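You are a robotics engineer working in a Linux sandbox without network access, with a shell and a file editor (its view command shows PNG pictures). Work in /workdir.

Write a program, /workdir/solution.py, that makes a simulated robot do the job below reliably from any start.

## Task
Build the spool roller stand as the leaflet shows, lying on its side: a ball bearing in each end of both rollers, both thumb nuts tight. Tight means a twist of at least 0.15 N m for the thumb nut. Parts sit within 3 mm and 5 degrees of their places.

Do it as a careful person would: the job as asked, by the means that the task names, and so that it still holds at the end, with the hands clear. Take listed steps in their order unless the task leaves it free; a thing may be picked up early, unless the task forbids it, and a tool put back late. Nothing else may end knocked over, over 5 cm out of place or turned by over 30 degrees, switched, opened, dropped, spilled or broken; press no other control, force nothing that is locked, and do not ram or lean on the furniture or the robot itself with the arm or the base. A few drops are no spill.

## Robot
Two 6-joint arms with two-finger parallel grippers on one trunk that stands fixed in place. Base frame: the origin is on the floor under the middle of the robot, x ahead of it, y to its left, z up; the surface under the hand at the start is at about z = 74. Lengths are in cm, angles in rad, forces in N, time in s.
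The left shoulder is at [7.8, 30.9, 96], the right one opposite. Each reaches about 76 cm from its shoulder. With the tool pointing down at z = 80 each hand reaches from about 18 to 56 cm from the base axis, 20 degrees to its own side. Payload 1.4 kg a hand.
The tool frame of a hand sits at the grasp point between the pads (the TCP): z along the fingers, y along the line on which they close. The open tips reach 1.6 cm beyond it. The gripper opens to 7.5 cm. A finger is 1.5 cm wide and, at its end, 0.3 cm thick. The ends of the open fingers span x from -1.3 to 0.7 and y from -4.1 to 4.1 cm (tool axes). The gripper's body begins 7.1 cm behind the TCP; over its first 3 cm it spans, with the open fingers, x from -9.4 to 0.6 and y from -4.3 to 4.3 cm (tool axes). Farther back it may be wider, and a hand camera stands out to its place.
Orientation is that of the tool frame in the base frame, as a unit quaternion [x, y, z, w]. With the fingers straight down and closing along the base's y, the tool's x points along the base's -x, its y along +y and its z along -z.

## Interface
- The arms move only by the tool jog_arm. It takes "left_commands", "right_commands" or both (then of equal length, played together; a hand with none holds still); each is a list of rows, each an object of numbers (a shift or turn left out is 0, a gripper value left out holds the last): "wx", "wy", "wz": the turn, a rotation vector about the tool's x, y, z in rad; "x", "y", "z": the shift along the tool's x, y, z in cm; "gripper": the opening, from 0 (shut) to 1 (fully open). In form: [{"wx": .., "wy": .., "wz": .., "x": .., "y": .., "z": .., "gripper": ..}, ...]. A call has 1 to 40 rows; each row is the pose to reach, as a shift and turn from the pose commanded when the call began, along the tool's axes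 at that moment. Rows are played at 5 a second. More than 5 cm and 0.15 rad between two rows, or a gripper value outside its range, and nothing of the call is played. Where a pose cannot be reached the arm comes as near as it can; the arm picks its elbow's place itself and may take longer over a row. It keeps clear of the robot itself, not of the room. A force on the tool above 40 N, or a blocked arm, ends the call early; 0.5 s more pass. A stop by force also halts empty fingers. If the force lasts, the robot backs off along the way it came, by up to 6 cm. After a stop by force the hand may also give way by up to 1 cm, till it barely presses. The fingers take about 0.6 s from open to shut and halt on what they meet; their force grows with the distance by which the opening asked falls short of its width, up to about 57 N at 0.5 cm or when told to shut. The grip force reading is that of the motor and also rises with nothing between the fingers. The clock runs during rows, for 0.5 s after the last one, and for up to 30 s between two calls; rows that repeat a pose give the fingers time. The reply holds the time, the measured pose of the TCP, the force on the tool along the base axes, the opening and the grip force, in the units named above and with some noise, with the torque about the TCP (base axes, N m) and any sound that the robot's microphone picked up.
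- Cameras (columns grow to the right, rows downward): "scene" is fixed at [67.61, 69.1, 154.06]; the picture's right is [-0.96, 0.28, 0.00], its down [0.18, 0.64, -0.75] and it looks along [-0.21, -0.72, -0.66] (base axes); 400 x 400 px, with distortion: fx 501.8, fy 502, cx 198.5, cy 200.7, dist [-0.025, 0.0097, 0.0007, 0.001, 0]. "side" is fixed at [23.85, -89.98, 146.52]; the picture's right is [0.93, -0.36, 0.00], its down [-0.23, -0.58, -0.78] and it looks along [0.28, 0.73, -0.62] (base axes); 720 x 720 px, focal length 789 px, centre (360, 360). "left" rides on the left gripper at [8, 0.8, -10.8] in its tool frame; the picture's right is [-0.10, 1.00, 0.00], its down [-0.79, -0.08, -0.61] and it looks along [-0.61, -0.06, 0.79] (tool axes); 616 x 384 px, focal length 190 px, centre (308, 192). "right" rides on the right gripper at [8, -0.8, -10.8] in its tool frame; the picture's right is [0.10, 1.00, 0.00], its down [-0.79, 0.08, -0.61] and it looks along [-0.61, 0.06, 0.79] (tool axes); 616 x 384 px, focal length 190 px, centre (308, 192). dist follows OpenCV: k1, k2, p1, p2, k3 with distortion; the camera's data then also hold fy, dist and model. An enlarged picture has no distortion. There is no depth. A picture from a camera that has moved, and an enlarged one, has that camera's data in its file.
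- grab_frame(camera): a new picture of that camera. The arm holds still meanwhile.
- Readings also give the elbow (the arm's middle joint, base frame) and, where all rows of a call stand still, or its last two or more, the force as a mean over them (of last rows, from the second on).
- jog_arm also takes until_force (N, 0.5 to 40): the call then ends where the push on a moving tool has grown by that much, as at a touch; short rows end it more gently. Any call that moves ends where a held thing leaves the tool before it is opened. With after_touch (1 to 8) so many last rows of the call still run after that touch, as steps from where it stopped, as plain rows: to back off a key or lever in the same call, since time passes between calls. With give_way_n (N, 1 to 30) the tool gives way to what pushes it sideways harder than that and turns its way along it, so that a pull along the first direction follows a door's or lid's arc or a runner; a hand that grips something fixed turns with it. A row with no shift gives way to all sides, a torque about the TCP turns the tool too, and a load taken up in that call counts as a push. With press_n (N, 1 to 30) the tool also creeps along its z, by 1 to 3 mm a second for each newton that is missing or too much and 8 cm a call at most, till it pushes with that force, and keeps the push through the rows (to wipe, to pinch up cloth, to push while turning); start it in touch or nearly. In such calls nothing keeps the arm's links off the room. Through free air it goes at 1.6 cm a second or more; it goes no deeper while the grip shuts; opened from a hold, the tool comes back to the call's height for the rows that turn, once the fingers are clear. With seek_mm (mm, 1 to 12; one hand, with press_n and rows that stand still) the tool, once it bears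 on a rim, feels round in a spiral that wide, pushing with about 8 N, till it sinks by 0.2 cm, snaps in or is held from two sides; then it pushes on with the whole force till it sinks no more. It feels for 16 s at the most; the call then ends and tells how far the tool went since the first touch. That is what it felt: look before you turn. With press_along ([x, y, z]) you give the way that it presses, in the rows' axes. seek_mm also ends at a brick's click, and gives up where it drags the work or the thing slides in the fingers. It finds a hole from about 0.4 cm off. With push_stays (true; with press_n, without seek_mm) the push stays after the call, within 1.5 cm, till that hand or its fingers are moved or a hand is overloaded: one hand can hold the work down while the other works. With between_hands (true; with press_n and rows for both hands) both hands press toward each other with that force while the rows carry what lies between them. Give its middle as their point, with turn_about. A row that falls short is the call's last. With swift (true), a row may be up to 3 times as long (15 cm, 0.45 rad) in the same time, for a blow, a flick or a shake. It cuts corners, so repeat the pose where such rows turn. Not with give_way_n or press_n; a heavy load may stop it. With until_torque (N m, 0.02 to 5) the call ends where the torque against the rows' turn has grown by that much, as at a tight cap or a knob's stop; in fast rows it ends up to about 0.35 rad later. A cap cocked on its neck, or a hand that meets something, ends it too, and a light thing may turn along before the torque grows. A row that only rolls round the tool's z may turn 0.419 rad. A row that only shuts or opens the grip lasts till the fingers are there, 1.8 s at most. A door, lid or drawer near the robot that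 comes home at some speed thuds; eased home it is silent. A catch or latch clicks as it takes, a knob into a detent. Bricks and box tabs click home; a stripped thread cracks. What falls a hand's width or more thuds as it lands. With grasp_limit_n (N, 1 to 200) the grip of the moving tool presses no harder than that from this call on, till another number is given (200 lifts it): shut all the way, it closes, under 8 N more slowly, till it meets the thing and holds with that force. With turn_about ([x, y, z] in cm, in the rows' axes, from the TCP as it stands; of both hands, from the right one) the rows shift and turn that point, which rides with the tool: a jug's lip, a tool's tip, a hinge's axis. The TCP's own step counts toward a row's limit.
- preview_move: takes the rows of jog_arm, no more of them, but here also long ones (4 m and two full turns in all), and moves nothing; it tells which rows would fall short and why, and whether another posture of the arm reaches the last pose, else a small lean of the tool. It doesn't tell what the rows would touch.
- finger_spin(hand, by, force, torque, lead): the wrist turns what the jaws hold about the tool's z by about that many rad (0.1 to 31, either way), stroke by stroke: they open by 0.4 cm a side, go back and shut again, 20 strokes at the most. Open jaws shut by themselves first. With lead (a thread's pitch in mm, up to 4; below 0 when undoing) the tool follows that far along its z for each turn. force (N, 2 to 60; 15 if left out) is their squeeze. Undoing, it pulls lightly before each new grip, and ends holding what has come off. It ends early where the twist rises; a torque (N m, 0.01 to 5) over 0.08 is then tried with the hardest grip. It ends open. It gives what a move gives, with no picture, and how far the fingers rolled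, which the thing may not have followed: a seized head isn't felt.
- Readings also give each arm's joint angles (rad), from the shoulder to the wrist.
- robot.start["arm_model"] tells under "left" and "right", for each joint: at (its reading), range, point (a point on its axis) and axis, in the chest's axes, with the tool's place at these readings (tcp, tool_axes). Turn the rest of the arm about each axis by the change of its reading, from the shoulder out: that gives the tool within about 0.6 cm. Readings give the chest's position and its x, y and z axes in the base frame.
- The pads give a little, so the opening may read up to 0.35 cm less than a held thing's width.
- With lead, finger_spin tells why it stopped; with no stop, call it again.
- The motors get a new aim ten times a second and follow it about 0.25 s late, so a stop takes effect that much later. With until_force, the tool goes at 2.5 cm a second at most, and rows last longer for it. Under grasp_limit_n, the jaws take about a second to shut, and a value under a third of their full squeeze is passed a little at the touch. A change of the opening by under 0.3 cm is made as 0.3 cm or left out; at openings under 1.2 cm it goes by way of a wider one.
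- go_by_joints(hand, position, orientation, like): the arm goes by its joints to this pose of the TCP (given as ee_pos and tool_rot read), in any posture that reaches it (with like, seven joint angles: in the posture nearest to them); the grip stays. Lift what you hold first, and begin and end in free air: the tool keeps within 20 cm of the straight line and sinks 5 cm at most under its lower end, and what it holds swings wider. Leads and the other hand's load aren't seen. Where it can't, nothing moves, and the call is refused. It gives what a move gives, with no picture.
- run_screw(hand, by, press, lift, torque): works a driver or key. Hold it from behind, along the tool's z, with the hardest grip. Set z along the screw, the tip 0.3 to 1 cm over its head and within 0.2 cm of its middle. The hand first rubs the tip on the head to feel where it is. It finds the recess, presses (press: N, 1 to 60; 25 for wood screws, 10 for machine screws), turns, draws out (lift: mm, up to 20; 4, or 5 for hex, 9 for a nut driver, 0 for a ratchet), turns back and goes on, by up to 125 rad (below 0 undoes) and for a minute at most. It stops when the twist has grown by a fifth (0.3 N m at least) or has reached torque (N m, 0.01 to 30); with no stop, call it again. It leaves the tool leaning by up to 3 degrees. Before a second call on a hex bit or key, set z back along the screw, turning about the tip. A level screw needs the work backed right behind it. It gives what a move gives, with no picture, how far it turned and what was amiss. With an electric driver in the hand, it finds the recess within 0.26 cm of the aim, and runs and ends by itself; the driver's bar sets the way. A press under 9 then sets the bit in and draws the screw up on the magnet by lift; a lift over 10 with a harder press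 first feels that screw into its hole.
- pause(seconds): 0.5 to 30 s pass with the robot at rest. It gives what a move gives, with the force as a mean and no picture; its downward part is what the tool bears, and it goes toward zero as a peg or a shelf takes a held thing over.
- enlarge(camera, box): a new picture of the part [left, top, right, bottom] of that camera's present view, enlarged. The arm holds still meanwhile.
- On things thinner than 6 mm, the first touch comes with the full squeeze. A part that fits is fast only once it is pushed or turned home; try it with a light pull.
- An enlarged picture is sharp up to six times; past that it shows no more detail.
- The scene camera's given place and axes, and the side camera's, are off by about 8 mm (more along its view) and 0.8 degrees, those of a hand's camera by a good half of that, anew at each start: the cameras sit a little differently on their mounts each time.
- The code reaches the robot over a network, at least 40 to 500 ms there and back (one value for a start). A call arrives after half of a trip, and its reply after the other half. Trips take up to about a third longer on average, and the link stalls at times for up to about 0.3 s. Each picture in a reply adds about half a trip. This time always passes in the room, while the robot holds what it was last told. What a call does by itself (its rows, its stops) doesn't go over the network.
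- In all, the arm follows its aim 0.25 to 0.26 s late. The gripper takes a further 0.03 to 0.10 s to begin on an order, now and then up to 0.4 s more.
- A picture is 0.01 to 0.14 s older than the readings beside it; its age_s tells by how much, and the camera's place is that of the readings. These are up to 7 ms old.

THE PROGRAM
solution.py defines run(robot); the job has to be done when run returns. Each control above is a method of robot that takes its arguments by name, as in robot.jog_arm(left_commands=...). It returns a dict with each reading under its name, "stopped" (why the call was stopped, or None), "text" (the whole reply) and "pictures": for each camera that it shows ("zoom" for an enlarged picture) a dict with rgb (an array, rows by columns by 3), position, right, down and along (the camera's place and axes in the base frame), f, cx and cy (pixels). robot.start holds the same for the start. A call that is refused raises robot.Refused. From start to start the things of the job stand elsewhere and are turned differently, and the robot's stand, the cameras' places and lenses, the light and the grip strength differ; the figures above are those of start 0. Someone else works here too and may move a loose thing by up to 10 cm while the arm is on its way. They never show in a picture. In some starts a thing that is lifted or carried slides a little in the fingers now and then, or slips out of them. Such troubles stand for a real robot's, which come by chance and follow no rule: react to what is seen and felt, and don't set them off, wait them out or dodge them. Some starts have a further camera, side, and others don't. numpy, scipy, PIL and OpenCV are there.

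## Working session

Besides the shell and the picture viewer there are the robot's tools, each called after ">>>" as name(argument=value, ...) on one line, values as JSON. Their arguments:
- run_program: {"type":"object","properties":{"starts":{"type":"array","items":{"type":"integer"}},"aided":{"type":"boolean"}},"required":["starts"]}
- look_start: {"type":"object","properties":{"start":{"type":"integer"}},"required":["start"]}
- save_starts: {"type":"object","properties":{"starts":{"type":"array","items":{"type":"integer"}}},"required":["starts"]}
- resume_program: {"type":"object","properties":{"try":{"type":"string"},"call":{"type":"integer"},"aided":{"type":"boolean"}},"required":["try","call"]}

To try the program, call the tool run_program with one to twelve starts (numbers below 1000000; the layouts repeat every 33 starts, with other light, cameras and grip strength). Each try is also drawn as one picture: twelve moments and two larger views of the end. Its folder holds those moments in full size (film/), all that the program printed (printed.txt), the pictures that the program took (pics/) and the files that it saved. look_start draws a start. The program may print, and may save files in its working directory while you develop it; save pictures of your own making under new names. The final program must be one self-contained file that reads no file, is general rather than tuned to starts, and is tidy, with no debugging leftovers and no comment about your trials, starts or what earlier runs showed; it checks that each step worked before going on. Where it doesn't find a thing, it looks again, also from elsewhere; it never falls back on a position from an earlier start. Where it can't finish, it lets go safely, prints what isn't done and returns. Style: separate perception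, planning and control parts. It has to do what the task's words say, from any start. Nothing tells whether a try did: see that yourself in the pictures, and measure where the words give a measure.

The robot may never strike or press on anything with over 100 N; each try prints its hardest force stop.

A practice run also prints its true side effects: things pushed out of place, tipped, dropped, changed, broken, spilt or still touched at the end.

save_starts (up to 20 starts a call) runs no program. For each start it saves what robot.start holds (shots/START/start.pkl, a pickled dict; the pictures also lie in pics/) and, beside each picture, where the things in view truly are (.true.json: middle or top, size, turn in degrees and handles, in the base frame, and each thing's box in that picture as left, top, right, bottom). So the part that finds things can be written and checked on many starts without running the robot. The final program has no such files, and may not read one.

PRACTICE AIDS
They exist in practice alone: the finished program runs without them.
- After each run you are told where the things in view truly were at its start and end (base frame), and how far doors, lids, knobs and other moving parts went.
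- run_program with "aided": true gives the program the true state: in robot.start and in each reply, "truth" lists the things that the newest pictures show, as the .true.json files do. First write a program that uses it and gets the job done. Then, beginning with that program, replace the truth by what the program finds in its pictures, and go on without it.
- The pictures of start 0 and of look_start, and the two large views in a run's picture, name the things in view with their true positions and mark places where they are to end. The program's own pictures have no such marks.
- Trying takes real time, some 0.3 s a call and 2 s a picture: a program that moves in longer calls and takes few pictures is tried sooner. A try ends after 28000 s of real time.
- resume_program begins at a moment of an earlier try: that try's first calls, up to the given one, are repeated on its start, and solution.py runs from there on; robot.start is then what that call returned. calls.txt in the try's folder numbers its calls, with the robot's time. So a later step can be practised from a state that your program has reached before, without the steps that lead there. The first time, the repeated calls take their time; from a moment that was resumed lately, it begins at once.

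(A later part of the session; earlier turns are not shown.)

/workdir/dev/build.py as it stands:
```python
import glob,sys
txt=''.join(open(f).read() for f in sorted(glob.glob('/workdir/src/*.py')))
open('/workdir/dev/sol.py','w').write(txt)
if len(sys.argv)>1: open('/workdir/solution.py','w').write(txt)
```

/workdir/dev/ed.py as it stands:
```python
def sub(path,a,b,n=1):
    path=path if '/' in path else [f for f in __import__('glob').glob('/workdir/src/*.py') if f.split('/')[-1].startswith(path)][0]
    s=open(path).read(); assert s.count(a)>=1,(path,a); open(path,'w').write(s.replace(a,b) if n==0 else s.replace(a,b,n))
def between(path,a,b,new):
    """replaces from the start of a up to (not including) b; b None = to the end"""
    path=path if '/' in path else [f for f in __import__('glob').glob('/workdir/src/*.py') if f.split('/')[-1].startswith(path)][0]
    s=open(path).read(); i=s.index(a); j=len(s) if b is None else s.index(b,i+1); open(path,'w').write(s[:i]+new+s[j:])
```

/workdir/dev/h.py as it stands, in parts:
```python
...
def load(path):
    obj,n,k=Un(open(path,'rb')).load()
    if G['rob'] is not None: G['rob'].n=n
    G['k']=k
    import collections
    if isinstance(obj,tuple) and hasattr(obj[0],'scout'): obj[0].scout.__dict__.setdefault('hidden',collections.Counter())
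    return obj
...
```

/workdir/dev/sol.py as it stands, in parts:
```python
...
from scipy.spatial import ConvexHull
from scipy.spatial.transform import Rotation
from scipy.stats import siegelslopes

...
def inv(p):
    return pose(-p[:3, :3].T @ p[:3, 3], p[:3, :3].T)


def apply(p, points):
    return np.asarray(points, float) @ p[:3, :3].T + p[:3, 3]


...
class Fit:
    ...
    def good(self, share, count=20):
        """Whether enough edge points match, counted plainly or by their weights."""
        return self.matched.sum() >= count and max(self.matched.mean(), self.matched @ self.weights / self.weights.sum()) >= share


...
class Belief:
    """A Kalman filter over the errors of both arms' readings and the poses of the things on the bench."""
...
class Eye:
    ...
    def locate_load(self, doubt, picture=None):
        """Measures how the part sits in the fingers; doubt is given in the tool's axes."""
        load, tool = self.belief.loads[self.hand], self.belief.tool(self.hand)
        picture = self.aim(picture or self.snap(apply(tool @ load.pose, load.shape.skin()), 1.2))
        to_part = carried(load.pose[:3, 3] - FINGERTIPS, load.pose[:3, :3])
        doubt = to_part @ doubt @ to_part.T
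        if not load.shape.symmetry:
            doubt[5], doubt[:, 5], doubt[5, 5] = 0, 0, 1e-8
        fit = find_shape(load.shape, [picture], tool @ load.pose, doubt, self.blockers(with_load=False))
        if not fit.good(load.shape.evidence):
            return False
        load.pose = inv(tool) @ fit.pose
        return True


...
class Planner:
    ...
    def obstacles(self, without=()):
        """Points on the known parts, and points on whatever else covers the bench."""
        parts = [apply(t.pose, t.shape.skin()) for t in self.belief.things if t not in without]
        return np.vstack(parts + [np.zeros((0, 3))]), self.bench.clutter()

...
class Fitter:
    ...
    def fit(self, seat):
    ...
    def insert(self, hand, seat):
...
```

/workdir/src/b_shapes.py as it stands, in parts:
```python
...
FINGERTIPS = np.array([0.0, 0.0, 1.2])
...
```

View /workdir/view/a.png

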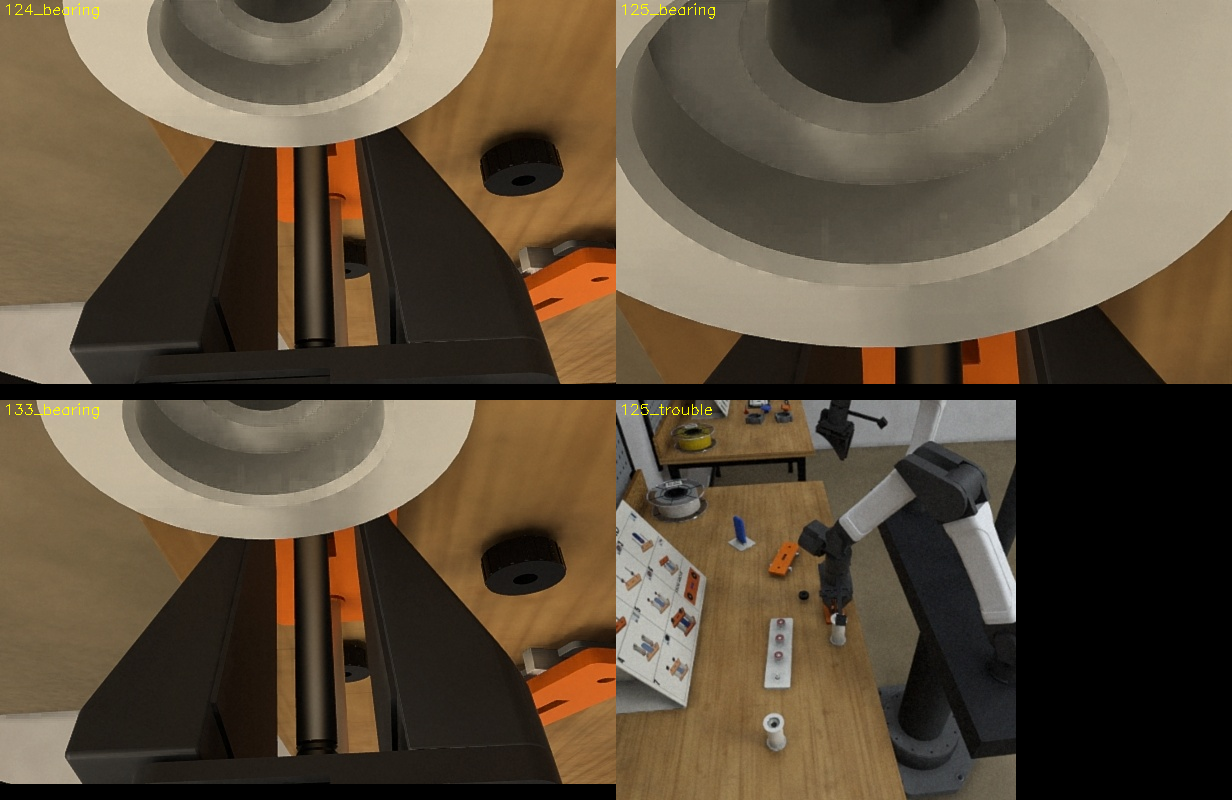

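```bash
cd /workdir; cat src/f_plan.py; sed -n 1,110p src/b_shapes.py
```

```text
# ======================================================================================
# Planning: ways to hold each part
# ======================================================================================

FULL_OPENING = 7.5
POINTING_DOWN = np.diag([-1.0, 1.0, -1.0])
JOINT_MARGIN = 0.04
NO_PLAN = np.inf, None, None


class Trouble(Exception):
    """A step did not work out."""


class Missing(Trouble):
    """A part does not show where it should be."""


class Lost(Trouble):
    """A part does not show anywhere."""


class Slipped(Trouble):
    """A part does not show in the fingers as it was taken."""


def tool_rotation(course, tilt=0.0, roll=0.0):
    """Fingers down and the camera behind them, then tilted forward along the course and rolled sideways."""
    return rot_z(course) @ rot([0, -tilt, 0]) @ POINTING_DOWN @ rot([roll, 0, 0])


def course_of(tool):
    return float(np.arctan2(-tool[0, 1], tool[1, 1]))


def tilt_of(tool):
    return float(np.arctan2(-tool[2, 0], -tool[2, 2]))


@dataclass
class Hold:
    """The tool's pose in a part's axes, the part's width between the pads, and the opening to come with."""
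    tool: np.ndarray
    width: float
    opening: float
    cost: float
    swing: np.ndarray = field(default_factory=pose)       # the step that the tool makes on the part as the fingers close
    part: np.ndarray = field(default_factory=pose)        # for a fallen part, its own axes as it is taken

    @property
    def askew(self):
        return norm(rot_vector(self.swing[:3, :3])) > DEG


def pinch(point, course, tilt, width, spare, roll=0.0, cost=0.0):
    """A hold whose fingertips come down to the level of this point, on both sides of it."""
    rotation = tool_rotation(course, tilt, roll)
    contact = np.array([0.05 + 0.5 * tilt, 0, 1.6])
    place = np.asarray(point) + UP * (0.55 - abs(contact[0])) * abs(np.sin(tilt)) - rotation @ contact
    return Hold(pose(place, rotation), width, min(width + spare, FULL_OPENING), cost)


def tilted(point, course, width, spare, best, most=45, step=5):
    """Holds at all tilts; those near the best one, in degrees, cost least."""
    return [pinch(point, course, tilt * DEG, width, spare, cost=((tilt - best) / 22) ** 2 + (tilt < 0))
            for tilt in (-25, -15, -7, *range(0, most + 1, step))]


def bearing_holds():
    """The steepest holds are a last resort, as the camera sees little of the bearing's face in them."""
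    holds = tilted((0, 0, 0.12), 0, 2 * Bearing.radius, 1.6, 10, 40)
    return [replace(hold, cost=hold.cost + 3 * (tilt_of(hold.tool) > 32 * DEG)) for hold in holds]


def side_plate_holds():
    """Holds at the middle and the ends. To reach a far plate the fingers come askew, and turn it as they close."""
    holds = [replace(hold, cost=hold.cost + 1) for hold in tilted((0, 0, 0.12), 0, Plate.width, 1.8, 10)]
    for along, tilt, askew in itertools.product((0, -5.8, 5.8), range(0, 41, 10), range(-4, 5)):
        if tilt >= 30 or not askew:
            point, cost = (along, 0, -0.25), ((tilt - 10) / 22) ** 2 + abs(along) / 2 + 1.5 * abs(askew)
            hold = pinch(point, 6 * askew * DEG, tilt * DEG, Plate.width, 1.8 + abs(askew) / 4, -2 * askew * DEG, cost)
            holds.append(replace(hold, swing=inv(hold.tool) @ pinch(point, 0, tilt * DEG, 0, 0).tool))
    return holds


def righting_holds(points, width, rolls=(0,), least=-35):
    """Holds on a fallen part, most of them so steep that the tool can swing through a right angle."""
    return [pinch(point, course, tilt * DEG, width, 1.8, roll * DEG, 0.5 * (tilt < 0) + rank)
            for rank, point in enumerate(points) for course in (0, np.pi) for roll in rolls
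            for tilt in (-35, -30, -25, 0, 20, 25, 30, 35, 40, 45) if tilt >= least]


HOLDS = {
    SIDE_PLATE: side_plate_holds(),
    BRACE: tilted((0, 0, 6.4), np.pi / 2, Brace.width, 1.8, 15),
    ROLLER: tilted((0, 0, 6.5), 0, 2 * Roller.flange_radius, 1.8, 15),
    BEARING: bearing_holds(),
    NUT: tilted((0, 0, 0.25), 0, 2 * Nut.radius, 1.6, 0, 40, 10),
    LYING_BRACE: righting_holds([(2.2, 0, 0.12)], Brace.width),
    LYING_ROLLER: righting_holds([(3.55, 0, 1.1)], 2 * Roller.flange_radius, (0, -20, 20)),
    EDGEWISE_BRACE: righting_holds([(2.6, 0, 1.9), (1.0, 0, 1.9)], Brace.thickness),
    EDGEWISE_BEARING: righting_holds([(0, 0, 0.5)], 2 * Bearing.radius, least=0),
    EDGEWISE_NUT: righting_holds([(0.2, 0, 0.75)], 2 * Nut.radius),
    FLIPPED_NUT: righting_holds([(0, 0, 0.12)], 2 * Nut.radius),
    LYING_STAND: [hold for end in ENDS for hold in righting_holds([(-0.5, end * Plate.pitch, 1.0)], 2 * AxlePlate.radius)],
}
TAMPING_HOLDS = tilted((0, 0, Bearing.height + 0.5), 0, 2 * AxlePlate.radius, 0.6, 10, 30)


def stand_holds(stand):
    """The stand is held by an axle, or by the side plate once a nut keeps that on."""
    if stand.has(NUT):
        return tilted((0, 0, SidePlate.seat - 0.25), 0, Plate.width, 1.8, 10, 30)
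    height = 9.45 if stand.has(SIDE_PLATE) else 8.7 if stand.has(BRACE) else 7.0
    return [hold for course in np.arange(0, 360, 15) * DEG
            for hold in tilted((Plate.pitch, 0, height), course, 2 * AxlePlate.radius, 2.6, 10)]


def nut_tool(place, course, tilt):
    """The tool's pose for turning the nut whose underside is at this place."""
    return pinch(place + 0.5 * UP, course, tilt, 0, 0).tool


def steadying_holds(end):
    """Holds on one end of the side plate that lean away from the other end, in the stand's axes."""
    return [pinch((end * 6.3, 0, 8.3), np.pi * (end > 0), tilt * DEG, Plate.width, 1.8, cost=((tilt - 50) / 22) ** 2)
            for tilt in (30, 40, 50, 60)]


@dataclass
class Sweep:
    """How a hand turns a nut: the tool's tilt, and the courses at which a stroke begins and ends."""
    hand: str
    tilt: float
    first: float
    last: float

    @property
    def span(self):
        return self.first - self.last


def equivalents(shape, where):
    """All poses in which the part would look the same."""
    step = shape.symmetry or 15 * DEG
    return np.array([where @ pose(rotation=rot_z(turn)) for turn in np.arange(0, 2 * np.pi - 1e-6, step)])


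# ======================================================================================
# Planning: reach, clearance and paths
# ======================================================================================

class Planner:
    """Chooses holds, places and paths from what is believed."""
    TRAVEL_LEVEL = BENCH + 12.5       # no part on the bench reaches up to here
    RUN_IN = 0.9
    BACK_OFF = np.array([0.011, 0, 0, 0, 0.03, 0.04])

    def __init__(self, belief, bench):
        self.belief, self.bench = belief, bench
        self.tried = []               # the hands and poses with which the present part has not been got hold of

    def obstacles(self, without=()):
        """Points on the known parts, and points on whatever else covers the bench."""
        parts = [apply(t.pose, t.shape.skin()) for t in self.belief.things if t not in without]
        return np.vstack(parts + [np.zeros((0, 3))]), self.bench.clutter()

    @staticmethod
    def clearance(tool, opening, obstacles):
        """The gaps that the fingers leave, and that the rest of the hand leaves."""
        parts, clutter = (apply(inv(tool), p[np.linalg.norm(p - tool[:3, 3], axis=1) < 34]) for p in obstacles)
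        fingers = gripper_solids(opening)[:-1]
        near = parts[np.linalg.norm(parts, axis=1) < 14]
        finger_gap = min(solid.distance(near).min(initial=9.0) for solid in fingers)
        if min(apply(tool, solid.skin)[:, 2].min() for solid in fingers) < BENCH:
            finger_gap = 0.0
        everything = np.vstack([parts, clutter])
        hand_gap = min(min(solid.distance(everything).min(initial=9.0), apply(tool, solid.skin)[:, 2].min() - BENCH)
                       for solid in (GRIPPER_BODY, HAND_CAMERA, WRIST))
        return finger_gap, hand_gap

    def reach_costs(self, hand, tools, rises):
        """What each of these tool poses costs in posture, when the tool has to be that much higher too."""
        costs = 0.0
        for rise in rises:
            joints, room = self.belief.joints_for(hand, pose(UP * rise) @ tools)
            gap = self.body_gap(self.belief.chains[hand].forward(joints))
            elbow = 8 * np.clip(0.9 - joints[..., 2], 0, None) + 2 * np.clip(joints[..., 2] - 2.5, 0, None)
            awkward = 4 * np.clip(0.2 - room, 0, None) + 0.15 * joints[..., 5] ** 2 + elbow + np.clip(2.5 - gap, 0, None)
            costs = np.maximum(costs, np.where((room > JOINT_MARGIN) & (gap > 1.2), awkward, np.inf))
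        return costs + 15 * tools[..., 2, 1] ** 2 + self.repeat_costs(hand, tools)

    @staticmethod
    def body_gap(tools):
        """How far a hand in each of these poses is from the robot's body."""
        balls = HAND_BALLS @ np.swapaxes(tools[..., :3, :3], -1, -2) + tools[..., None, :3, 3]
        return (ROBOT_BODY.distance(balls) - HAND_RADII).min(-1)

    def repeat_costs(self, hand, tools):
        """A pose like one that has failed is dear, and one like two that have failed is ruled out."""
        count = sum((np.linalg.norm(tools[..., :3, 3] - tried[:3, 3], axis=-1) < 2)
                    & (np.sum(tools[..., :3, :3] * tried[:3, :3], axis=(-1, -2)) > 1 + 2 * np.cos(35 * DEG))
                    for each, tried in self.tried if each == hand)
        return np.where(count < 2, 3.0 * count, np.inf)

    def best_of(self, tools, costs, opening, obstacles):
        """The cheapest of these tool poses once clearance is counted in, as its cost and index."""
        best = np.inf, 0
        for index in np.argsort(costs):
            if costs[index] >= best[0]:
                break
            finger_gap, hand_gap = self.clearance(tools[index], opening, obstacles)
            if finger_gap > 0.05 and hand_gap > 0.3:
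                tight = 2 * max(0.8 - finger_gap, 0) + max(2 - hand_gap, 0) + self.stub_cost(tools[index], opening)
                best = min(best, (costs[index] + tight, index))
        return best

    def stub_cost(self, tool, opening):
        """The cost of fingertips that come down to the bench where it is not bare."""
        tips = apply(tool, [(x, side * (opening / 2 + 0.2), 1.6) for x in (-0.7, 0.6) for side in (-1, 1)])
        room = self.bench.room[self.bench.index(tips[tips[:, 2] < BENCH + 0.8])]
        return 3 * np.clip(0.9 - room.min(initial=9.0), 0, 2.5)

    def best_goal(self, hand, way, goals, rises):
        """The first of these poses, or one that looks like it, in which the hand can put its load down this way.

        A part that sits deep in the fingers has to be let go a little higher. Gives None if no pose will do.
        """
        load, obstacles = self.belief.loads[hand], self.obstacles()
        for lift, goal in itertools.product((0, 0.2, 0.4, 0.6, 0.8), goals):
            choices = equivalents(way, shifted(goal, UP * lift))
            tools = choices @ way.inner @ inv(load.pose)
            cost, index = self.best_of(tools, self.reach_costs(hand, tools, rises), load.width + 1.0, obstacles)
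            if np.isfinite(cost):
                return choices[index]
        return None

    def landings(self, hand, spots):
        """Ways and poses for putting the load on the bench; one that has turned far in the fingers has to lean at last."""
        load = self.belief.loads[hand]
        proper = load.way or load.shape
        yield proper, spots
        spots = self.free_spots(proper, self.belief.tool(hand)[:3, 3])
        yield proper, spots
        tilt = np.clip(tilt_of(proper.inner @ inv(load.pose)), -20 * DEG, 35 * DEG)
        yield Tipping(tool_rotation(0, tilt) @ load.pose[:3, :3], proper.settled), spots

    def landing(self, hand, spots):
        """The first way of putting the load on the bench that the hand can manage, and the part's pose there."""
        for way, goals in self.landings(hand, spots):
            goal = self.best_goal(hand, way, goals, (0.5, 2))
            if goal is not None:
                return way, goal @ way.inner
        raise Trouble(f"the {way.name} cannot be put down as it is held")

    def transfer(self, thing, goal, rises, holds=None, hands=HANDS, way=None):
        """The cost, the hand and the hold, in the thing's axes, that take it to the goal best.

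        At the goal it is upright, unless way is the shape that it has when fallen.
        """
        shape, way = thing.shape, way or thing.shape.part
        obstacles = self.obstacles([thing])
        holds = HOLDS[shape] if holds is None else holds
        starts, ends = equivalents(shape, thing.pose), equivalents(way, goal) @ way.inner @ inv(shape.inner)
        picks = starts @ np.array([hold.tool for hold in holds])[:, None]
        places = ends @ np.array([hold.tool @ hold.swing for hold in holds])[:, None]
        best = NO_PLAN
        for hand in hands:
            pick_costs, place_costs = self.reach_costs(hand, picks, (0, 3.5)), self.reach_costs(hand, places, rises)
            bounds = pick_costs.min(1) + place_costs.min(1) + [hold.cost for hold in holds]
            for k in np.argsort(bounds):
                if bounds[k] >= best[0]:
                    break
                hold = holds[k]
                pick_cost, index = self.best_of(picks[k], pick_costs[k], hold.opening, obstacles)
                place_cost, _ = self.best_of(places[k], place_costs[k], hold.width + 0.7, obstacles)
                if pick_cost + place_cost + hold.cost < best[0]:
                    turn = inv(thing.pose) @ starts[index]
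                    part = turn @ shape.inner if isinstance(shape, Fallen) else hold.part
                    best = pick_cost + place_cost + hold.cost, hand, replace(hold, tool=turn @ hold.tool, part=part)
        return best

    def rooms(self, shape, spots, without=None):
        """How much bare bench a part would have around it in each of these poses."""
        bare = self.bench.bare & (self.bench.inland > 1.5)
        for thing in self.belief.things:
            if thing is not without:
                bare &= ~self.bench.beneath(thing, 1.5 if thing.shape.height > 5 else 0.5)
        outline = np.einsum("sij,nj->sni", spots[:, :3, :3], shape.skin()[::4]) + spots[:, None, :3, 3]
        return self.bench.distances(bare)[self.bench.index(outline)].min(1)

    def spot_costs(self, spots):
        """How ill these poses suit the stand: far from a hand, askew, short of room, or in the way of low parts."""
        room = self.rooms(PLATE, spots, self.belief.stand)
        axles = spots[:, None, :2, 3] + spots[:, None, :2, 0] * [[-Plate.pitch], [Plate.pitch]]
        far = np.max([np.linalg.norm(axles - chain.shoulder[:2], axis=-1).max(1) for chain in self.belief.chains.values()], 0)
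        askew = np.arcsin(np.clip(np.abs(spots[:, 0, 0]), 0, 1))
        costs = (np.clip(far - 47, 0, None) / 8) ** 2 + (askew / (28 * DEG)) ** 3 + (np.clip(5 - room, 0, None) / 3) ** 2
        costs += (np.clip(np.abs(spots[:, 0, 3] - 40) - 2, 0, None) / 7) ** 2
< truncated lines 302-312 >
... 19), np.arange(60, 121, 7.5) * DEG)
        spots = np.array([pose((x, y, BENCH), rot_z(turn)) for x, y, turn in grid])
        costs = self.spot_costs(spots)
        present = self.spot_costs(stand.pose[None])[0] if stand else np.inf
        return self.spread_out(spots, np.where(costs + 0.8 < present, costs, np.inf), 2.5)

    def free_spots(self, shape, near):
        """Poses in which a part has room on the bench, the nearest first."""
        turns = np.arange(0, max(shape.symmetry, DEG), np.pi / 6)
        places = [(x, y, BENCH) for x, y in itertools.product(np.arange(28, 56), np.arange(-46, 47))]
        spots = np.array([pose(place, rot_z(turn)) for place in places for turn in turns]).reshape(len(places), -1, 4, 4)
        room = self.rooms(shape, spots.reshape(-1, 4, 4)).reshape(len(places), -1).min(1)
        costs = np.linalg.norm(spots[:, 0, :2, 3] - near[:2], axis=1) + 6 * np.clip(6 - room, 0, None)
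        chosen = self.spread_out(spots[:, 0], np.where(room > 1.0, costs, np.inf), 5.0)
        return [spot @ pose(rotation=rot_z(turn)) for spot in chosen for turn in turns]

    @staticmethod
    def spread_out(spots, costs, apart, count=8):
        chosen = []
        for index in np.argsort(costs):
            if np.isinf(costs[index]) or len(chosen) == count:
                break
            if all(norm(spots[index, :3, 3] - other[:3, 3]) > apart for other in chosen):
                chosen.append(spots[index])
        return chosen

    def in_the_way(self, thing):
        """Whether a loose part lies on the stand or against it."""
        points = apply(inv(self.belief.stand.pose) @ thing.pose, thing.shape.skin())
        return Plate.solids[0].distance(points * [1, 1, 0]).min() < 0.5

    def nearer_hand(self, point):
        return min(HANDS, key=lambda hand: norm(point[:2] - self.belief.chains[hand].shoulder[:2]))

    def vantages(self, hand, point):
        return [self.vantage(hand, point, swerve * DEG) for swerve in (0, 50, -50)]

    def vantage(self, hand, point, swerve):
        """A pose from which the hand's camera sees this point clear of the fingers."""
        course = self.belief.chains[hand].bearing(point) + swerve
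        for tilt in np.arange(0, 36, 5) * DEG:
            rotation = tool_rotation(course, tilt)
            camera = rotation @ Belief.CAMERA_AT
            ahead = (BENCH + 18 + camera[2] - point[2]) * np.tan(tilt + 20 * DEG)
            place = np.r_[point[:2] - camera[:2] - ahead * radial(course)[:2], BENCH + 18]
            tool = pose(np.maximum(place, [28.5, -np.inf, 0]), rotation)
            if self.belief.joints_for(hand, tool)[1] > JOINT_MARGIN:
                break
        return tool

    @staticmethod
    def gap_between(tools, openings):
        """The room that two hands leave between them."""
        solids = [[s.moved(tool) for s in gripper_solids(opening) + [HAND_CAMERA, WRIST]]
                  for tool, opening in zip(tools, openings)]
        skins = [np.vstack([solid.skin for solid in hand]) for hand in solids]
        return min(solid.distance(skin).min() for hand, skin in zip(solids, skins[::-1]) for solid in hand)

    def sweep(self, hand, place, tilts, partner):
        """The cost of the best stroke for a nut at this place, and that stroke; partner is the other tool's pose."""
        obstacles = self.obstacles()
        step, most = 10 * DEG, 16
        courses = self.belief.chains[hand].bearing(place) + step * np.arange(-12, 13)
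        best = np.inf, None
        for tilt in tilts:
            tools = np.array([nut_tool(place, course, tilt) for course in courses])
            costs = self.reach_costs(hand, tools, (-0.7, 2.5))
            for k in np.flatnonzero(np.isfinite(costs)):
                gap = min(self.clearance(tools[k], 2 * Nut.radius + 1.2, obstacles)[1],
                          self.gap_between((tools[k], partner), (4.0, Plate.width)) - 1.2)
                costs[k] += max(2 - gap, 0) if gap > 0.3 else np.inf
            for count in range(3, most + 1):
                means = np.convolve(costs, np.ones(count + 1) / (count + 1), "valid")
                cost = means.min() + 2 * (most / count - 1) + tilt ** 2
                if cost < best[0]:
                    best = cost, Sweep(hand, tilt, courses[means.argmin() + count], courses[means.argmin()])
        return best

    def teamwork(self, stand, end):
        """How one hand steadies the stand while the other turns the nut at this end: cost, hold and sweep."""
        place = apply(stand, (end * Plate.pitch, 0, Nut.seat))
        hand = "left" if place[1] > stand[1, 3] else "right"
        best = NO_PLAN
        for hold in steadying_holds(-end):
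            tools = stand @ hold.tool[None]
            cost, _ = self.best_of(tools, self.reach_costs(OTHER[hand], tools, (0, 3)), hold.opening, self.obstacles())
            if cost + hold.cost < best[0]:
                extra, sweep = self.sweep(hand, place, np.arange(10, 41, 10) * DEG, tools[0])
                best = min(best, (cost + hold.cost + extra, hold, sweep), key=lambda plan: plan[0])
        return best

    def arc(self, hand, start, centre, angle, step, sink=0.0):
        """Joints that turn the tool clockwise about the vertical through a point while it sinks."""
        shares = np.linspace(0, 1, int(abs(angle) / step) + 2)[1:]
        turns = np.array([pose(centre - UP * sink * share, rot_z(-angle * share)) for share in shares])
        return self.eased(hand, turns @ pose(-centre) @ start)

    def way_back(self, hand, target, centre):
        """Joints that pause for the fingers to open, lift them off a nut, and wind the tool back and down on the target."""
        here, gate = self.belief.tool(hand), shifted(target, UP * (self.RUN_IN + 0.7))
        clear = shifted(here, UP * max(gate[2, 3] - here[2, 3], 0.1))
        angle = wrap(course_of(target) - course_of(here) - np.pi / 2) + np.pi / 2
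        above = pose(centre, rot_z(-angle)) @ pose(-centre) @ gate
        return np.vstack([self.eased(hand, np.array([here] * 4)), self.line(hand, clear, 0.7), self.line(hand, above, 1.0, clear),
                          self.arc(hand, above, centre, -angle, 0.14),
                          self.run_in(hand, self.eased(hand, target[None])[0], self.BACK_OFF)])

    def eased(self, hand, targets):
        """Joints for these poses, each tilted outward and drawn inward as far as it takes to reach it."""
        chain = self.belief.chains[hand]
        joints, room = self.belief.joints_for(hand, targets)
        for tilt in np.arange(2, 60, 2) * DEG:
            short = np.flatnonzero(room < JOINT_MARGIN / 2)
            if not len(short):
                return joints
            outward = radial(chain.bearing(targets[short, :3, 3]))
            turns = Rotation.from_rotvec(np.cross(outward, UP) * tilt).as_matrix()
            places = targets[short, :3, 3] - outward * max(tilt - 20 * DEG, 0) * 20
            joints[short], room[short] = self.belief.joints_for(hand, poses(places, turns @ targets[short, :3, :3]))
        raise Trouble(f"the {hand} hand cannot reach {targets[-1, :3, 3].round(1)}")

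    def line(self, hand, target, step, start=None):
        """Joints along a straight line, in steps of about that many cm."""
        start = self.belief.tool(hand) if start is None else start
        change = difference(start, target)
        count = int(np.ceil(max(norm(change[:3]) / step, norm(change[3:]) / min(0.08 * step, 0.11), 1e-3)))
        return self.eased(hand, np.array([stepped(start, change * k / count) for k in range(1, count + 1)]))

    def lifted(self, hand, tool):
        """The same pose, raised till the hand and its load pass over everything."""
        points = [FINGERS[1][0].skin, HAND_CAMERA.skin]
        load = self.belief.loads[hand]
        if load:
            points.append(apply(load.pose, load.shape.skin()))
        return shifted(tool, UP * max(0.0, self.TRAVEL_LEVEL - apply(tool, np.vstack(points))[:, 2].min()))

    def route(self, hand, target):
        """Joints that raise the hand, and joints that swing it across and bring it straight down on the target."""
        start = self.belief.tool(hand)
        rise = self.line(hand, self.lifted(hand, start), 1.8)
        gate = shifted(target, UP * self.RUN_IN)
        above = self.lifted(hand, gate)
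        descent = np.vstack([self.eased(hand, above[None]), self.line(hand, gate, 1.8, above)])
        shares = np.linspace(0, 1, 200)[:, None]
        joints = rise[-1] + (descent[0] - rise[-1]) * shares
        tools = self.belief.tool(hand, joints)
        spans = np.array([difference(a, b) for a, b in itertools.pairwise(tools)])
        length = np.maximum(np.linalg.norm(spans[:, :3], axis=1) / 3.2, np.linalg.norm(spans[:, 3:], axis=1) / 0.11)
        count = int(np.ceil(1.25 * length.sum())) + 1
        phases = np.linspace(0, 1, count + 1)[1:]
        picked = np.searchsorted(np.cumsum(length), (phases - 0.25 * np.sin(2 * np.pi * phases) / (2 * np.pi)) * length.sum())
        swing = self.eased(hand, np.array([self.lifted(hand, tool) for tool in tools[np.minimum(picked, 199)]]))
        return rise, np.vstack([swing, descent, self.run_in(hand, self.eased(hand, target[None])[0], self.BACK_OFF)])

    def run_in(self, hand, goal, back_off):
        """The last stretch to a goal, on which each joint moves the same way every time and so takes up its play."""
        gate = self.eased(hand, shifted(self.belief.tool(hand, goal), UP * self.RUN_IN)[None])[0]
        drops, sides = np.array([[1, 1, 1, 0.8, 0.55, 0.3, 0.1, 0], [1, 1, 1, 0.6, 0.25, 0, 0, 0]])[..., None]
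        return goal + (gate - goal) * drops - back_off * sides

    def correction(self, hand, target, point):
        """A hop that brings a point on the tool to where the target has it, sparing the sticky wrist if it can."""
        joints = self.belief.joints[hand]
        change = self.eased(hand, target[None])[0] - joints
        if np.abs(change[4:]).max() > 0.009:
            return self.run_in(hand, joints + change, self.BACK_OFF)
        tool, motion = self.belief.chains[hand].motion(joints)
        effect = np.diag([1, 1, 1, 3, 3, 3]) @ carried(tool[:3, :3] @ point, np.eye(3)) @ motion
        change[:4] += np.linalg.lstsq(effect[:, :4], effect[:, 4:] @ change[4:], rcond=None)[0]
        change[4:] = 0
        return self.run_in(hand, joints + change, self.BACK_OFF * [1, 0, 0, 0, 0, 0])


# ======================================================================================
# Geometry: the shapes of the parts, each with its origin in the middle of its underside
# ======================================================================================

TOP, BOTTOM = (0, 90), (0, -90)
ENDS = (-1, 1)


@dataclass
class Edges:
    """Points on edges, with the way the edge runs and the way a colour channel rises across it."""
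    points: np.ndarray
    tangents: np.ndarray
    rising: np.ndarray
    channels: np.ndarray
    weights: np.ndarray
    play: np.ndarray              # how far the edge may show out of place, being soft or on a loose part

    @staticmethod
    def of(points, tangents, rising, channel, weight=1.0):
        count = len(points)
        return Edges(points, np.broadcast_to(tangents, (count, 3)), np.broadcast_to(rising, (count, 3)),
                     np.full(count, CHANNEL_INDEX[channel]), np.full(count, float(weight)), np.zeros(count))

    @staticmethod
    def join(pieces):
        return Edges(*(np.concatenate([getattr(p, name) for p in pieces]) for name in Edges.__annotations__))

    def subset(self, keep):
        return Edges(*(getattr(self, name)[keep] for name in Edges.__annotations__))

    def loosened(self, play, weight=1.0):
        return replace(self, weights=self.weights * weight, play=self.play + play)

    def moved(self, where):
        turn = where[:3, :3].T
        return replace(self, points=apply(where, self.points), tangents=self.tangents @ turn, rising=self.rising @ turn)


@dataclass
class Block:
    """A convex solid: the planes of its faces, and points spread over its skin."""
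    normals: np.ndarray
    offsets: np.ndarray
    skin: np.ndarray

    @staticmethod
    def box(low, high):
        grid = np.array(list(itertools.product(*(spaced(a, b) for a, b in zip(low, high)))))
        skin = grid[np.any(np.isclose(grid, low) | np.isclose(grid, high), axis=1)]
        return Block(np.vstack([np.eye(3), -np.eye(3)]), np.r_[high, -np.asarray(low, float)], skin)

    @staticmethod
    def column(radius, bottom, top, centre=(0, 0), sides=16):
        normals = radial(np.arange(sides) * 2 * np.pi / sides)
        offsets = normals[:, :2] @ centre + radius * np.cos(np.pi / sides)
        skin = np.vstack([circle(radius, z, centre, int(6 + 8 * radius))[0] for z in spaced(bottom, top)])
        return Block(np.vstack([normals, UP, -UP]), np.r_[offsets, top, -bottom], skin)

    @staticmethod
    def hull(corners):
        planes = np.unique(ConvexHull(corners).equations.round(6), axis=0)
        return Block(planes[:, :3], -planes[:, 3], np.array(corners, float))

    def grown(self, margin):
        return Block(self.normals, self.offsets + margin, self.skin)

    def moved(self, where):
        normals = self.normals @ where[:3, :3].T
        return Block(normals, self.offsets + normals @ where[:3, 3], apply(where, self.skin))

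    def distance(self, points):
        """A lower bound of each point's distance, below zero inside."""
        return (points @ self.normals.T - self.offsets).max(-1)

    def blocks(self, eye, points):
        """Whether the solid lies between the eye and each point."""
        room = self.offsets - 0.015 - self.normals @ eye
        rate = (points - eye) @ self.normals.T
        share = room / np.where(np.abs(rate) < 1e-9, 1e-9, rate)
        enter = np.where(rate < 0, share, 0).max(-1)
        leave = np.where(rate >= 0, share, 1).min(-1)
        return enter < leave


def spaced(low, high, spacing=0.7):
    return np.linspace(low, high, 1 + int(np.ceil((high - low) / spacing)))


def radial(angles):
    return np.stack([np.cos(angles), np.sin(angles), np.zeros_like(angles)], -1)


def circle(radius, height, centre=(0, 0), count=48):
    """A level circle as its points and their outward directions."""
    outward = radial((np.arange(count) + 0.5) * 2 * np.pi / count)
    return outward * radius + [centre[0], centre[1], height], outward


def rectangle(half_x, half_y, height, corner=0.1, spacing=0.25):
    """The straight sides of a level rectangle as their points and outward directions."""
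    points, outward = [], []
    for axis, sign in itertools.product((0, 1), (-1, 1)):
        half = (half_x, half_y)
        reach = half[1 - axis] - corner
        side = np.full((max(3, int(2 * reach / spacing)), 3), float(height))
        side[:, axis], side[:, 1 - axis] = sign * half[axis], np.linspace(-reach, reach, len(side))
        points.append(side)
```

```bash
cd /workdir; cat > /tmp/e2.py <<'EOF'
import sys; sys.path.insert(0,'/workdir/dev')
from ed import sub, between
sub('f_','''                best = min(best, (costs[index] + tight, index))
        return best
''','''                best = min(best, (costs[index] + tight + self.sight_cost(tools[index], obstacles[0]), index))
        return best

    @staticmethod
    def sight_cost(tool, parts):
        """The cost of parts that stand between the hand's camera and its fingertips."""
        sight = apply(tool, np.linspace(FINGERTIPS, Belief.CAMERA_AT, 20)[5:])
        return 3 * np.clip(1.4 - cdist(sight, parts).min(initial=9.0), 0, 1)
''')
sub('a_','''from scipy.spatial.transform import Rotation
''','''from scipy.spatial.distance import cdist
from scipy.spatial.transform import Rotation
''')
sub('e_','''        """Measures how the part sits in the fingers; doubt is given in the tool's axes."""
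''','''        """Measures how the part sits in the fingers, unless something hides it; doubt is given in the tool's axes."""
''')
sub('e_','''        if not fit.good(load.shape.evidence):
            return False
        load.pose = inv(tool) @ fit.pose
''','''        if not fit.good(load.shape.evidence):
            return len(fit.matched) < 15
        load.pose = inv(tool) @ fit.pose
''')
EOF
python3 /tmp/e2.py; python3 dev/build.py; sed -n 110,456p src/b_shapes.py
```

```text
        points.append(side)
        outward.append(np.tile(sign * np.eye(3)[axis], (len(side), 1)))
    return np.vstack(points), np.vstack(outward)


def facing(eye, points, normals):
    return np.einsum("ni,ni->n", unit(eye - points), np.broadcast_to(normals, points.shape))


def marking(eye, outline, channel, inward=True, weight=1.0, face=UP):
    """An outline on a level face, across which the channel rises inward or outward."""
    points, outward = outline
    edges = Edges.of(points, np.cross(UP, outward), -outward if inward else outward, channel, weight)
    return edges.subset(facing(eye, points, face) > 0.1)


def rim(eye, outline, slopes, channel, sign=1, weight=1.0):
    """Those parts of a rim that stand out against what lies behind.

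    slopes tells how many degrees the normals of the rim's two faces point above the level.
    """
    points, outward = outline
    first, second = (outward * np.cos(s * DEG) + UP * np.sin(s * DEG) for s in slopes)
    edges = Edges.of(points, np.cross(UP, outward), -sign * unit(first + second), channel, weight)
    return edges.subset(facing(eye, points, first) * facing(eye, points, second) < 0)


def flanks(eye, radius, bottom, top, channel, centre=(0, 0), sign=1, weight=1.0, spacing=0.2):
    """The two lines along which an upright cylinder ends for the eye."""
    away = eye[:2] - centre
    bearing, spread = np.arctan2(away[1], away[0]), np.arccos(min(1.0, radius / max(norm(away), 1e-6)))
    heights = np.linspace(bottom, top, max(3, int((top - bottom) / spacing)))
    outward = np.repeat(radial(np.array([bearing - spread, bearing + spread])), len(heights), axis=0)
    points = outward * radius + [centre[0], centre[1], 0] + np.tile(heights, 2)[:, None] * UP
    return Edges.of(points, UP, -sign * outward, channel, weight).subset(np.full(len(points), spread > 0.5))


def box_outline(eye, low, high, channel, skip=None, spacing=0.15):
    """The silhouette of a box, without the edges of the face whose normal is skip."""
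    pieces = []
    for axis, signs in itertools.product(range(3), itertools.product((-1, 1), repeat=2)):
        others = [k for k in range(3) if k != axis]
        normals = [sign * np.eye(3)[k] for k, sign in zip(others, signs)]
        if skip is not None and any(n @ skip > 0.5 for n in normals):
            continue
        points = np.zeros((max(2, int((high[axis] - low[axis]) / spacing)), 3))
        points[:, axis] = np.linspace(low[axis] + 0.12, high[axis] - 0.12, len(points))
        for k, sign in zip(others, signs):
            points[:, k] = high[k] if sign > 0 else low[k]
        edges = Edges.of(points, np.eye(3)[axis], -normals[0] - normals[1], channel)
        pieces.append(edges.subset(facing(eye, points, normals[0]) * facing(eye, points, normals[1]) < 0))
    return Edges.join(pieces)


class Shape:
    """What all parts have: solids, the edges that an eye sees, and the turns that leave them the same."""
    name: str
    height: float
    solids: list
    rests = (0.0,)                # heights above the bench at which it may be found
    symmetry = np.pi              # the smallest turn that changes nothing; 0 for a round part
    play = 0.08                   # how far it may be out of place on the stand
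    fit_error = (0.015, 0.002)    # how well its edges can give its place and its attitude
    depth_error = 0.002           # and its distance from the eye, as a share of it
    evidence = 0.6                # the share of its edges that has to show where it is expected
    inner = np.eye(4)             # the part's pose in these axes

    @property
    def part(self):
        return self

    @property
    def settled(self):
        """How it comes to rest when it is let go like this."""
        return self

    @property
    def middle(self):
        """The middle of what has its colour."""
        return UP * self.height / 2

    @property
    def extent(self):
        """How far it reaches from its middle."""
        return float(np.linalg.norm(self.skin() - self.middle, axis=1).max())

    def edges(self, eye):
        raise NotImplementedError

    def pieces(self, where):
        """The parts that it consists of, each with its pose."""
        return [(self.part, where @ self.inner)]

    def skin(self):
        return np.vstack([solid.skin for solid in self.solids])

    def solids_at(self, where, margin=0.0):
        return [solid.grown(margin).moved(where) for solid in self.solids]

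    def against_background(self, eye, edges, solids):
        behind = edges.points + unit(edges.points - eye) * 30
        covered = np.zeros(len(behind), bool)
        for solid in solids:
            covered |= solid.blocks(eye, behind)
        return edges.subset(~covered)


class Plate(Shape):
    """What the two plates have in common."""
    name, height, rests = "plate", 0.8, (0.6,)
    length, width, thickness = 15.0, 5.0, 0.8
    slot = (3.07, 0.87)
    pitch = 5.2                   # from the middle to each axle
    axles = ((-pitch, 0.0), (pitch, 0.0))
    solids = [Block.box((-7.5, -2.5, 0), (7.5, 2.5, 0.8))]
    middle = UP * thickness / 2

    def slab_edges(self, eye):
        top, bottom = (rectangle(self.length / 2, self.width / 2, z, 0.6) for z in (self.thickness, 0))
        slot = rectangle(self.slot[0] / 2, self.slot[1] / 2, self.thickness, 0.12, 0.15)
        return [rim(eye, top, TOP, "orange"), rim(eye, bottom, BOTTOM, "orange", weight=0.6),
                marking(eye, slot, "bright", inward=False)]

    def edges(self, eye):
        return Edges.join(self.slab_edges(eye))


class SidePlate(Plate):
    name, rests, play = "side plate", (1.2, 0.0), 0.04
    hole_radius, seat = 0.436, 8.5

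    def edges(self, eye):
        holes = [marking(eye, circle(self.hole_radius, self.height, c, 16), "bright", False) for c in self.axles]
        return Edges.join(self.slab_edges(eye) + holes)


class AxlePlate(Plate):
    name, height, rests = "axle plate", 10.15, (0.0,)
    thread, radius, chamfer, flat = 8.6, 0.4, 0.13, 0.305
    solids = Plate.solids + [Block.column(0.38, 0.8, 10.0, c) for c in Plate.axles]

    def tip_edges(self, eye, among_greys=False):
        """The axles' tips, which may be lighter or darker than a grey background."""
        channel, shoulder = "any" if among_greys else "steel", self.height - self.chamfer
        pieces = []
        for centre in self.axles:
            top = circle(self.flat if among_greys else self.radius - self.chamfer, self.height, centre, 24)
            pieces += [flanks(eye, self.radius, self.thread + 0.3, shoulder - 0.05, channel, centre, spacing=0.12),
                       rim(eye, circle(self.radius, shoulder, centre, 32), (0, 45), channel),
                       marking(eye, top, channel) if among_greys else rim(eye, top, (45, 90), channel)]
        return pieces


class Bearing(Shape):
    name, height, rests, symmetry, play = "bearing", 0.7, (1.6, 0.0), 0, 0.03
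    fit_error, depth_error = (0.03, 0.015), 0.012
    radius = 1.1
    seal = (0.617, 0.933)
    solids = [Block.column(1.1, 0, 0.7)]

    def edges(self, eye):
        height, face = (self.height, UP) if eye[2] > 0 else (0, -UP)
        return Edges.join([marking(eye, circle(self.seal[1], height), "red", face=face),
                           marking(eye, circle(self.seal[0], height, count=32), "red", inward=False, face=face)])


class Roller(Shape):
    name, height, symmetry = "roller", 7.4, 0
    fit_error, depth_error, evidence = (0.03, 0.004), 0.005, 0.48
    radius, flange_radius, flange, mouth = 1.5, 1.9, 0.3, 1.2
    solids = [Block.column(1.5, 0, 7.4), Block.column(1.9, 0, 0.3), Block.column(1.9, 7.1, 7.4)]

    def edges(self, eye):
        pieces = [flanks(eye, self.radius, self.flange + 0.2, self.height - self.flange - 0.2, "pale").loosened(0.03),
                  marking(eye, circle(self.mouth, self.height, count=40), "bright", inward=False).loosened(0.07)]
        for bottom in (0, self.height - self.flange):
            for z, face in ((bottom, BOTTOM), (bottom + self.flange, TOP)):
                edges = rim(eye, circle(self.flange_radius, z, count=64), face, "pale")
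                pieces.append(self.against_background(eye, edges, self.solids[:1]))
        return Edges.join(pieces)


class Brace(Shape):
    name, height, rests = "cross brace", 9.1, (0.5,)
    fit_error, depth_error = (0.03, 0.006), 0.005
    width, thickness = 4.2, 0.8
    tab_width, tab = 3.0, 0.7
    solids = [Block.box((-2.1, -0.4, 0.7), (2.1, 0.4, 8.4)), Block.box((-1.5, -0.4, 0.1), (1.5, 0.4, 9.0))]

    def edges(self, eye):
        x, y, tab_x = self.width / 2, self.thickness / 2, self.tab_width / 2
        edges = Edges.join([box_outline(eye, (-x, -y, self.tab), (x, y, self.height - self.tab), "blue"),
                            box_outline(eye, (-tab_x, -y, self.height - self.tab), (tab_x, y, self.height - 0.08),
                                        "blue", skip=-UP)])
        return self.against_background(eye, edges, [solid.grown(-0.05) for solid in self.solids])


class Nut(Shape):
    name, height, symmetry = "thumb nut", 1.4, 0
    fit_error, depth_error = (0.04, 0.02), 0.01
    radius, boss, boss_radius, bore = 1.4, 0.4, 0.75, 0.43
    start, seat, lead = 10.05, 9.3, 0.125      # heights on the stand at which its thread takes and ends
    solids = [Block.column(1.4, 0.4, 1.4), Block.column(0.7, 0, 0.4)]

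    def edges(self, eye):
        return Edges.join([rim(eye, circle(self.radius, self.height, count=64), TOP, "dark"),
                           rim(eye, circle(self.radius, self.boss, count=64), BOTTOM, "dark"),
                           flanks(eye, self.radius + 0.03, self.boss + 0.1, self.height - 0.1, "dark", weight=0.5),
                           marking(eye, circle(self.bore, self.height, count=16), "dark"),
                           marking(eye, circle(self.boss_radius, 0, count=32), "bright", face=-UP)])


class Stand(AxlePlate):
    """The axle plate with the parts that are on it so far, each as its shape and its pose on the plate."""

    def __init__(self, parts=()):
        self.parts = list(parts)
        self.solids = AxlePlate.solids + [s for shape, seat in self.parts for s in shape.solids_at(seat)]

    def without(self, shape, seat):
        return Stand(part for part in self.parts if part[0] is not shape or norm(part[1][:3, 3] - seat[:3, 3]) > 2)

    def plus(self, shape, seat):
        return Stand(self.without(shape, seat).parts + [(shape, seat)])

    def has(self, shape, seat=None):
        if seat is None:
            return any(part is shape for part, _ in self.parts)
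        return len(self.without(shape, seat).parts) < len(self.parts)

    def pieces(self, where):
        return [(AXLE_PLATE, where)] + [(shape, where @ seat) for shape, seat in self.parts]

    def edges(self, eye):
        pieces = self.slab_edges(eye) + self.tip_edges(eye, self.has(ROLLER) and not self.has(SIDE_PLATE))
        for part in self.parts:
            shape, seat = part
            edges = shape.edges(apply(inv(seat), eye)).moved(seat)
            if shape in (ROLLER, BRACE):
                edges = edges.subset(edges.channels != CHANNEL_INDEX["bright"])
                behind = [s for other in self.parts if other is not part and other[0] in (ROLLER, BRACE)
                          for s in other[0].solids_at(other[1], 0.15)]
                edges = self.against_background(eye, edges, behind)
            if shape is SIDE_PLATE:
                edges = edges.subset(edges.channels == CHANNEL_INDEX["orange"])
            pieces.append(edges.loosened(shape.play, (0.014 / shape.play) ** 2))
        return Edges.join(pieces)


def tipped(tip, spin=90):
    """The rotation that spins a part about its axis and tips it over toward +x, each by some degrees."""
    return rot([0, tip * DEG, 0]) @ rot_z(spin * DEG)


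class Fallen(Shape):
    """A part that lies on the bench in another way than upright."""

    def __init__(self, part, rotation, symmetry, then=None):
        self.upright, self.name, self.symmetry = part, part.name, symmetry
        self.then = then or part      # how it is to be put down next
        self.fit_error, self.depth_error, self.evidence = part.fit_error, part.depth_error, part.evidence
        corners = part.skin() @ rotation.T
        low, high = corners.min(0), corners.max(0)
        self.inner = pose(-np.r_[(low + high)[:2] / 2, low[2]], rotation)
        self.height, self.solids = high[2] - low[2], part.solids_at(self.inner)

    @property
    def part(self):
        return self.upright

    @property
    def middle(self):
        return apply(self.inner, self.part.middle)

    def edges(self, eye):
        return self.part.edges(apply(inv(self.inner), eye)).moved(self.inner)


class Tipping(Fallen):
    """A part that the hand cannot turn as far as it should before letting go: it falls the rest of the way."""

    def __init__(self, rotation, into):
        super().__init__(into.part, rotation, 2 * np.pi, into)

    @property
    def settled(self):
        return self.then


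PLATE, SIDE_PLATE, AXLE_PLATE = Plate(), SidePlate(), Stand()
BEARING, ROLLER, BRACE, NUT = Bearing(), Roller(), Brace(), Nut()
LYING_ROLLER, LYING_BRACE = Fallen(ROLLER, tipped(90), np.pi), Fallen(BRACE, tipped(90), np.pi)
EDGEWISE_BRACE = Fallen(BRACE, tipped(90, spin=0), np.pi)
EDGEWISE_BEARING = Fallen(BEARING, tipped(90), np.pi, then=Tipping(tipped(30), BEARING))
EDGEWISE_NUT = Fallen(NUT, tipped(90), 2 * np.pi, then=Tipping(tipped(25), NUT))
FLIPPED_NUT = Fallen(NUT, tipped(180), 0, then=Tipping(tipped(100), EDGEWISE_NUT))
LYING_STAND = Fallen(AXLE_PLATE, tipped(102.7), 2 * np.pi, then=Tipping(tipped(22), AXLE_PLATE))
FALLEN = (LYING_ROLLER, LYING_BRACE, EDGEWISE_BRACE, EDGEWISE_BEARING, EDGEWISE_NUT, FLIPPED_NUT, LYING_STAND)
NEEDED = {AXLE_PLATE: 1, SIDE_PLATE: 1, BRACE: 1, ROLLER: 2, NUT: 2, BEARING: 4}


class FingerOutline(Shape):
    """The fingers as their own camera sees them, dark against the bench; the origin is the TCP."""
    solids = []
    lines = (((0.51, 0.06, 1.45), (0.56, 0.16, 1.45), (0, 0, 1), 3),          # from, to, way out, points
             ((0.54, 0.35, 1.06), (0.55, 0.77, -1.32), (0, 1, 0), 20),
             ((0.59, 1.01, -1.95), (0.61, 1.73, -3.7), (0, 1, 0), 16),
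             ((0.32, 0.0, 1.47), (-0.38, 0.0, 1.47), (0, -1, 0), 6),
             ((-0.96, 0.0, 1.12), (-2.85, 0.0, -1.47), (0, -1, 0), 16))

    def __init__(self, opening):
        self.opening = opening

    def edges(self, eye):
        pieces = []
        for side, (first, last, way_out, count) in itertools.product((-1, 1), self.lines):
            if way_out[1] < 0 and side * eye[1] > self.opening / 2 - 0.3:
                continue
            mirror = np.array([1, side, 1])
            points = (np.linspace(first, last, count) + [0, self.opening / 2, 0]) * mirror
            pieces.append(Edges.of(points, unit(points[-1] - points[0]), way_out * mirror, "bright",
                                   3 if way_out[2] else 1))
        return Edges.join(pieces)


FINGERTIPS = np.array([0.0, 0.0, 1.2])
FINGER_SECTIONS = ((1.6, -0.7, 0.6, 0.3), (-1.5, -3.2, 0.7, 0.8), (-4.7, -8.5, 0.7, 2.2), (-7.1, -9.5, 0.7, 2.8))
GRIPPER_BODY = Block.box((-9.4, -4.6, -14), (0.7, 4.6, -6.8))
HAND_CAMERA = Block.box((0, -2.8, -14), (10.5, 2.8, -8.8))
WRIST = Block.box((-16, -4.5, -28), (0, 4.5, -13))
ROBOT_BODY = Block.hull(list(itertools.product((-30, 15), (-45, 45), (0, 83.5))))      # the arms keep these balls out of it
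HAND_BALLS = np.array([(x, side * y, z) for x, y, z in ((-7.8, 3.4, -5.7), (10.4, 1.5, -10.7), (-1, 3.9, -3.7)) for side in (-1, 1)])
HAND_RADII = np.repeat([4.1, 1.5, 3.9], 2)


def finger_corners(section, side):
    z, back, front, thickness = section
    return [(x, side * y, z) for x in (back, front) for y in (0, thickness)]


FINGERS = {side: [Block.hull(finger_corners(a, side) + finger_corners(b, side))
                  for a, b in itertools.pairwise(FINGER_SECTIONS)] for side in (-1, 1)}


def gripper_solids(opening):
    """The fingers and their body, in the tool's axes."""
    return [solid.moved(pose((0, side * opening / 2, 0))) for side in (-1, 1) for solid in FINGERS[side]] + [GRIPPER_BODY]
```

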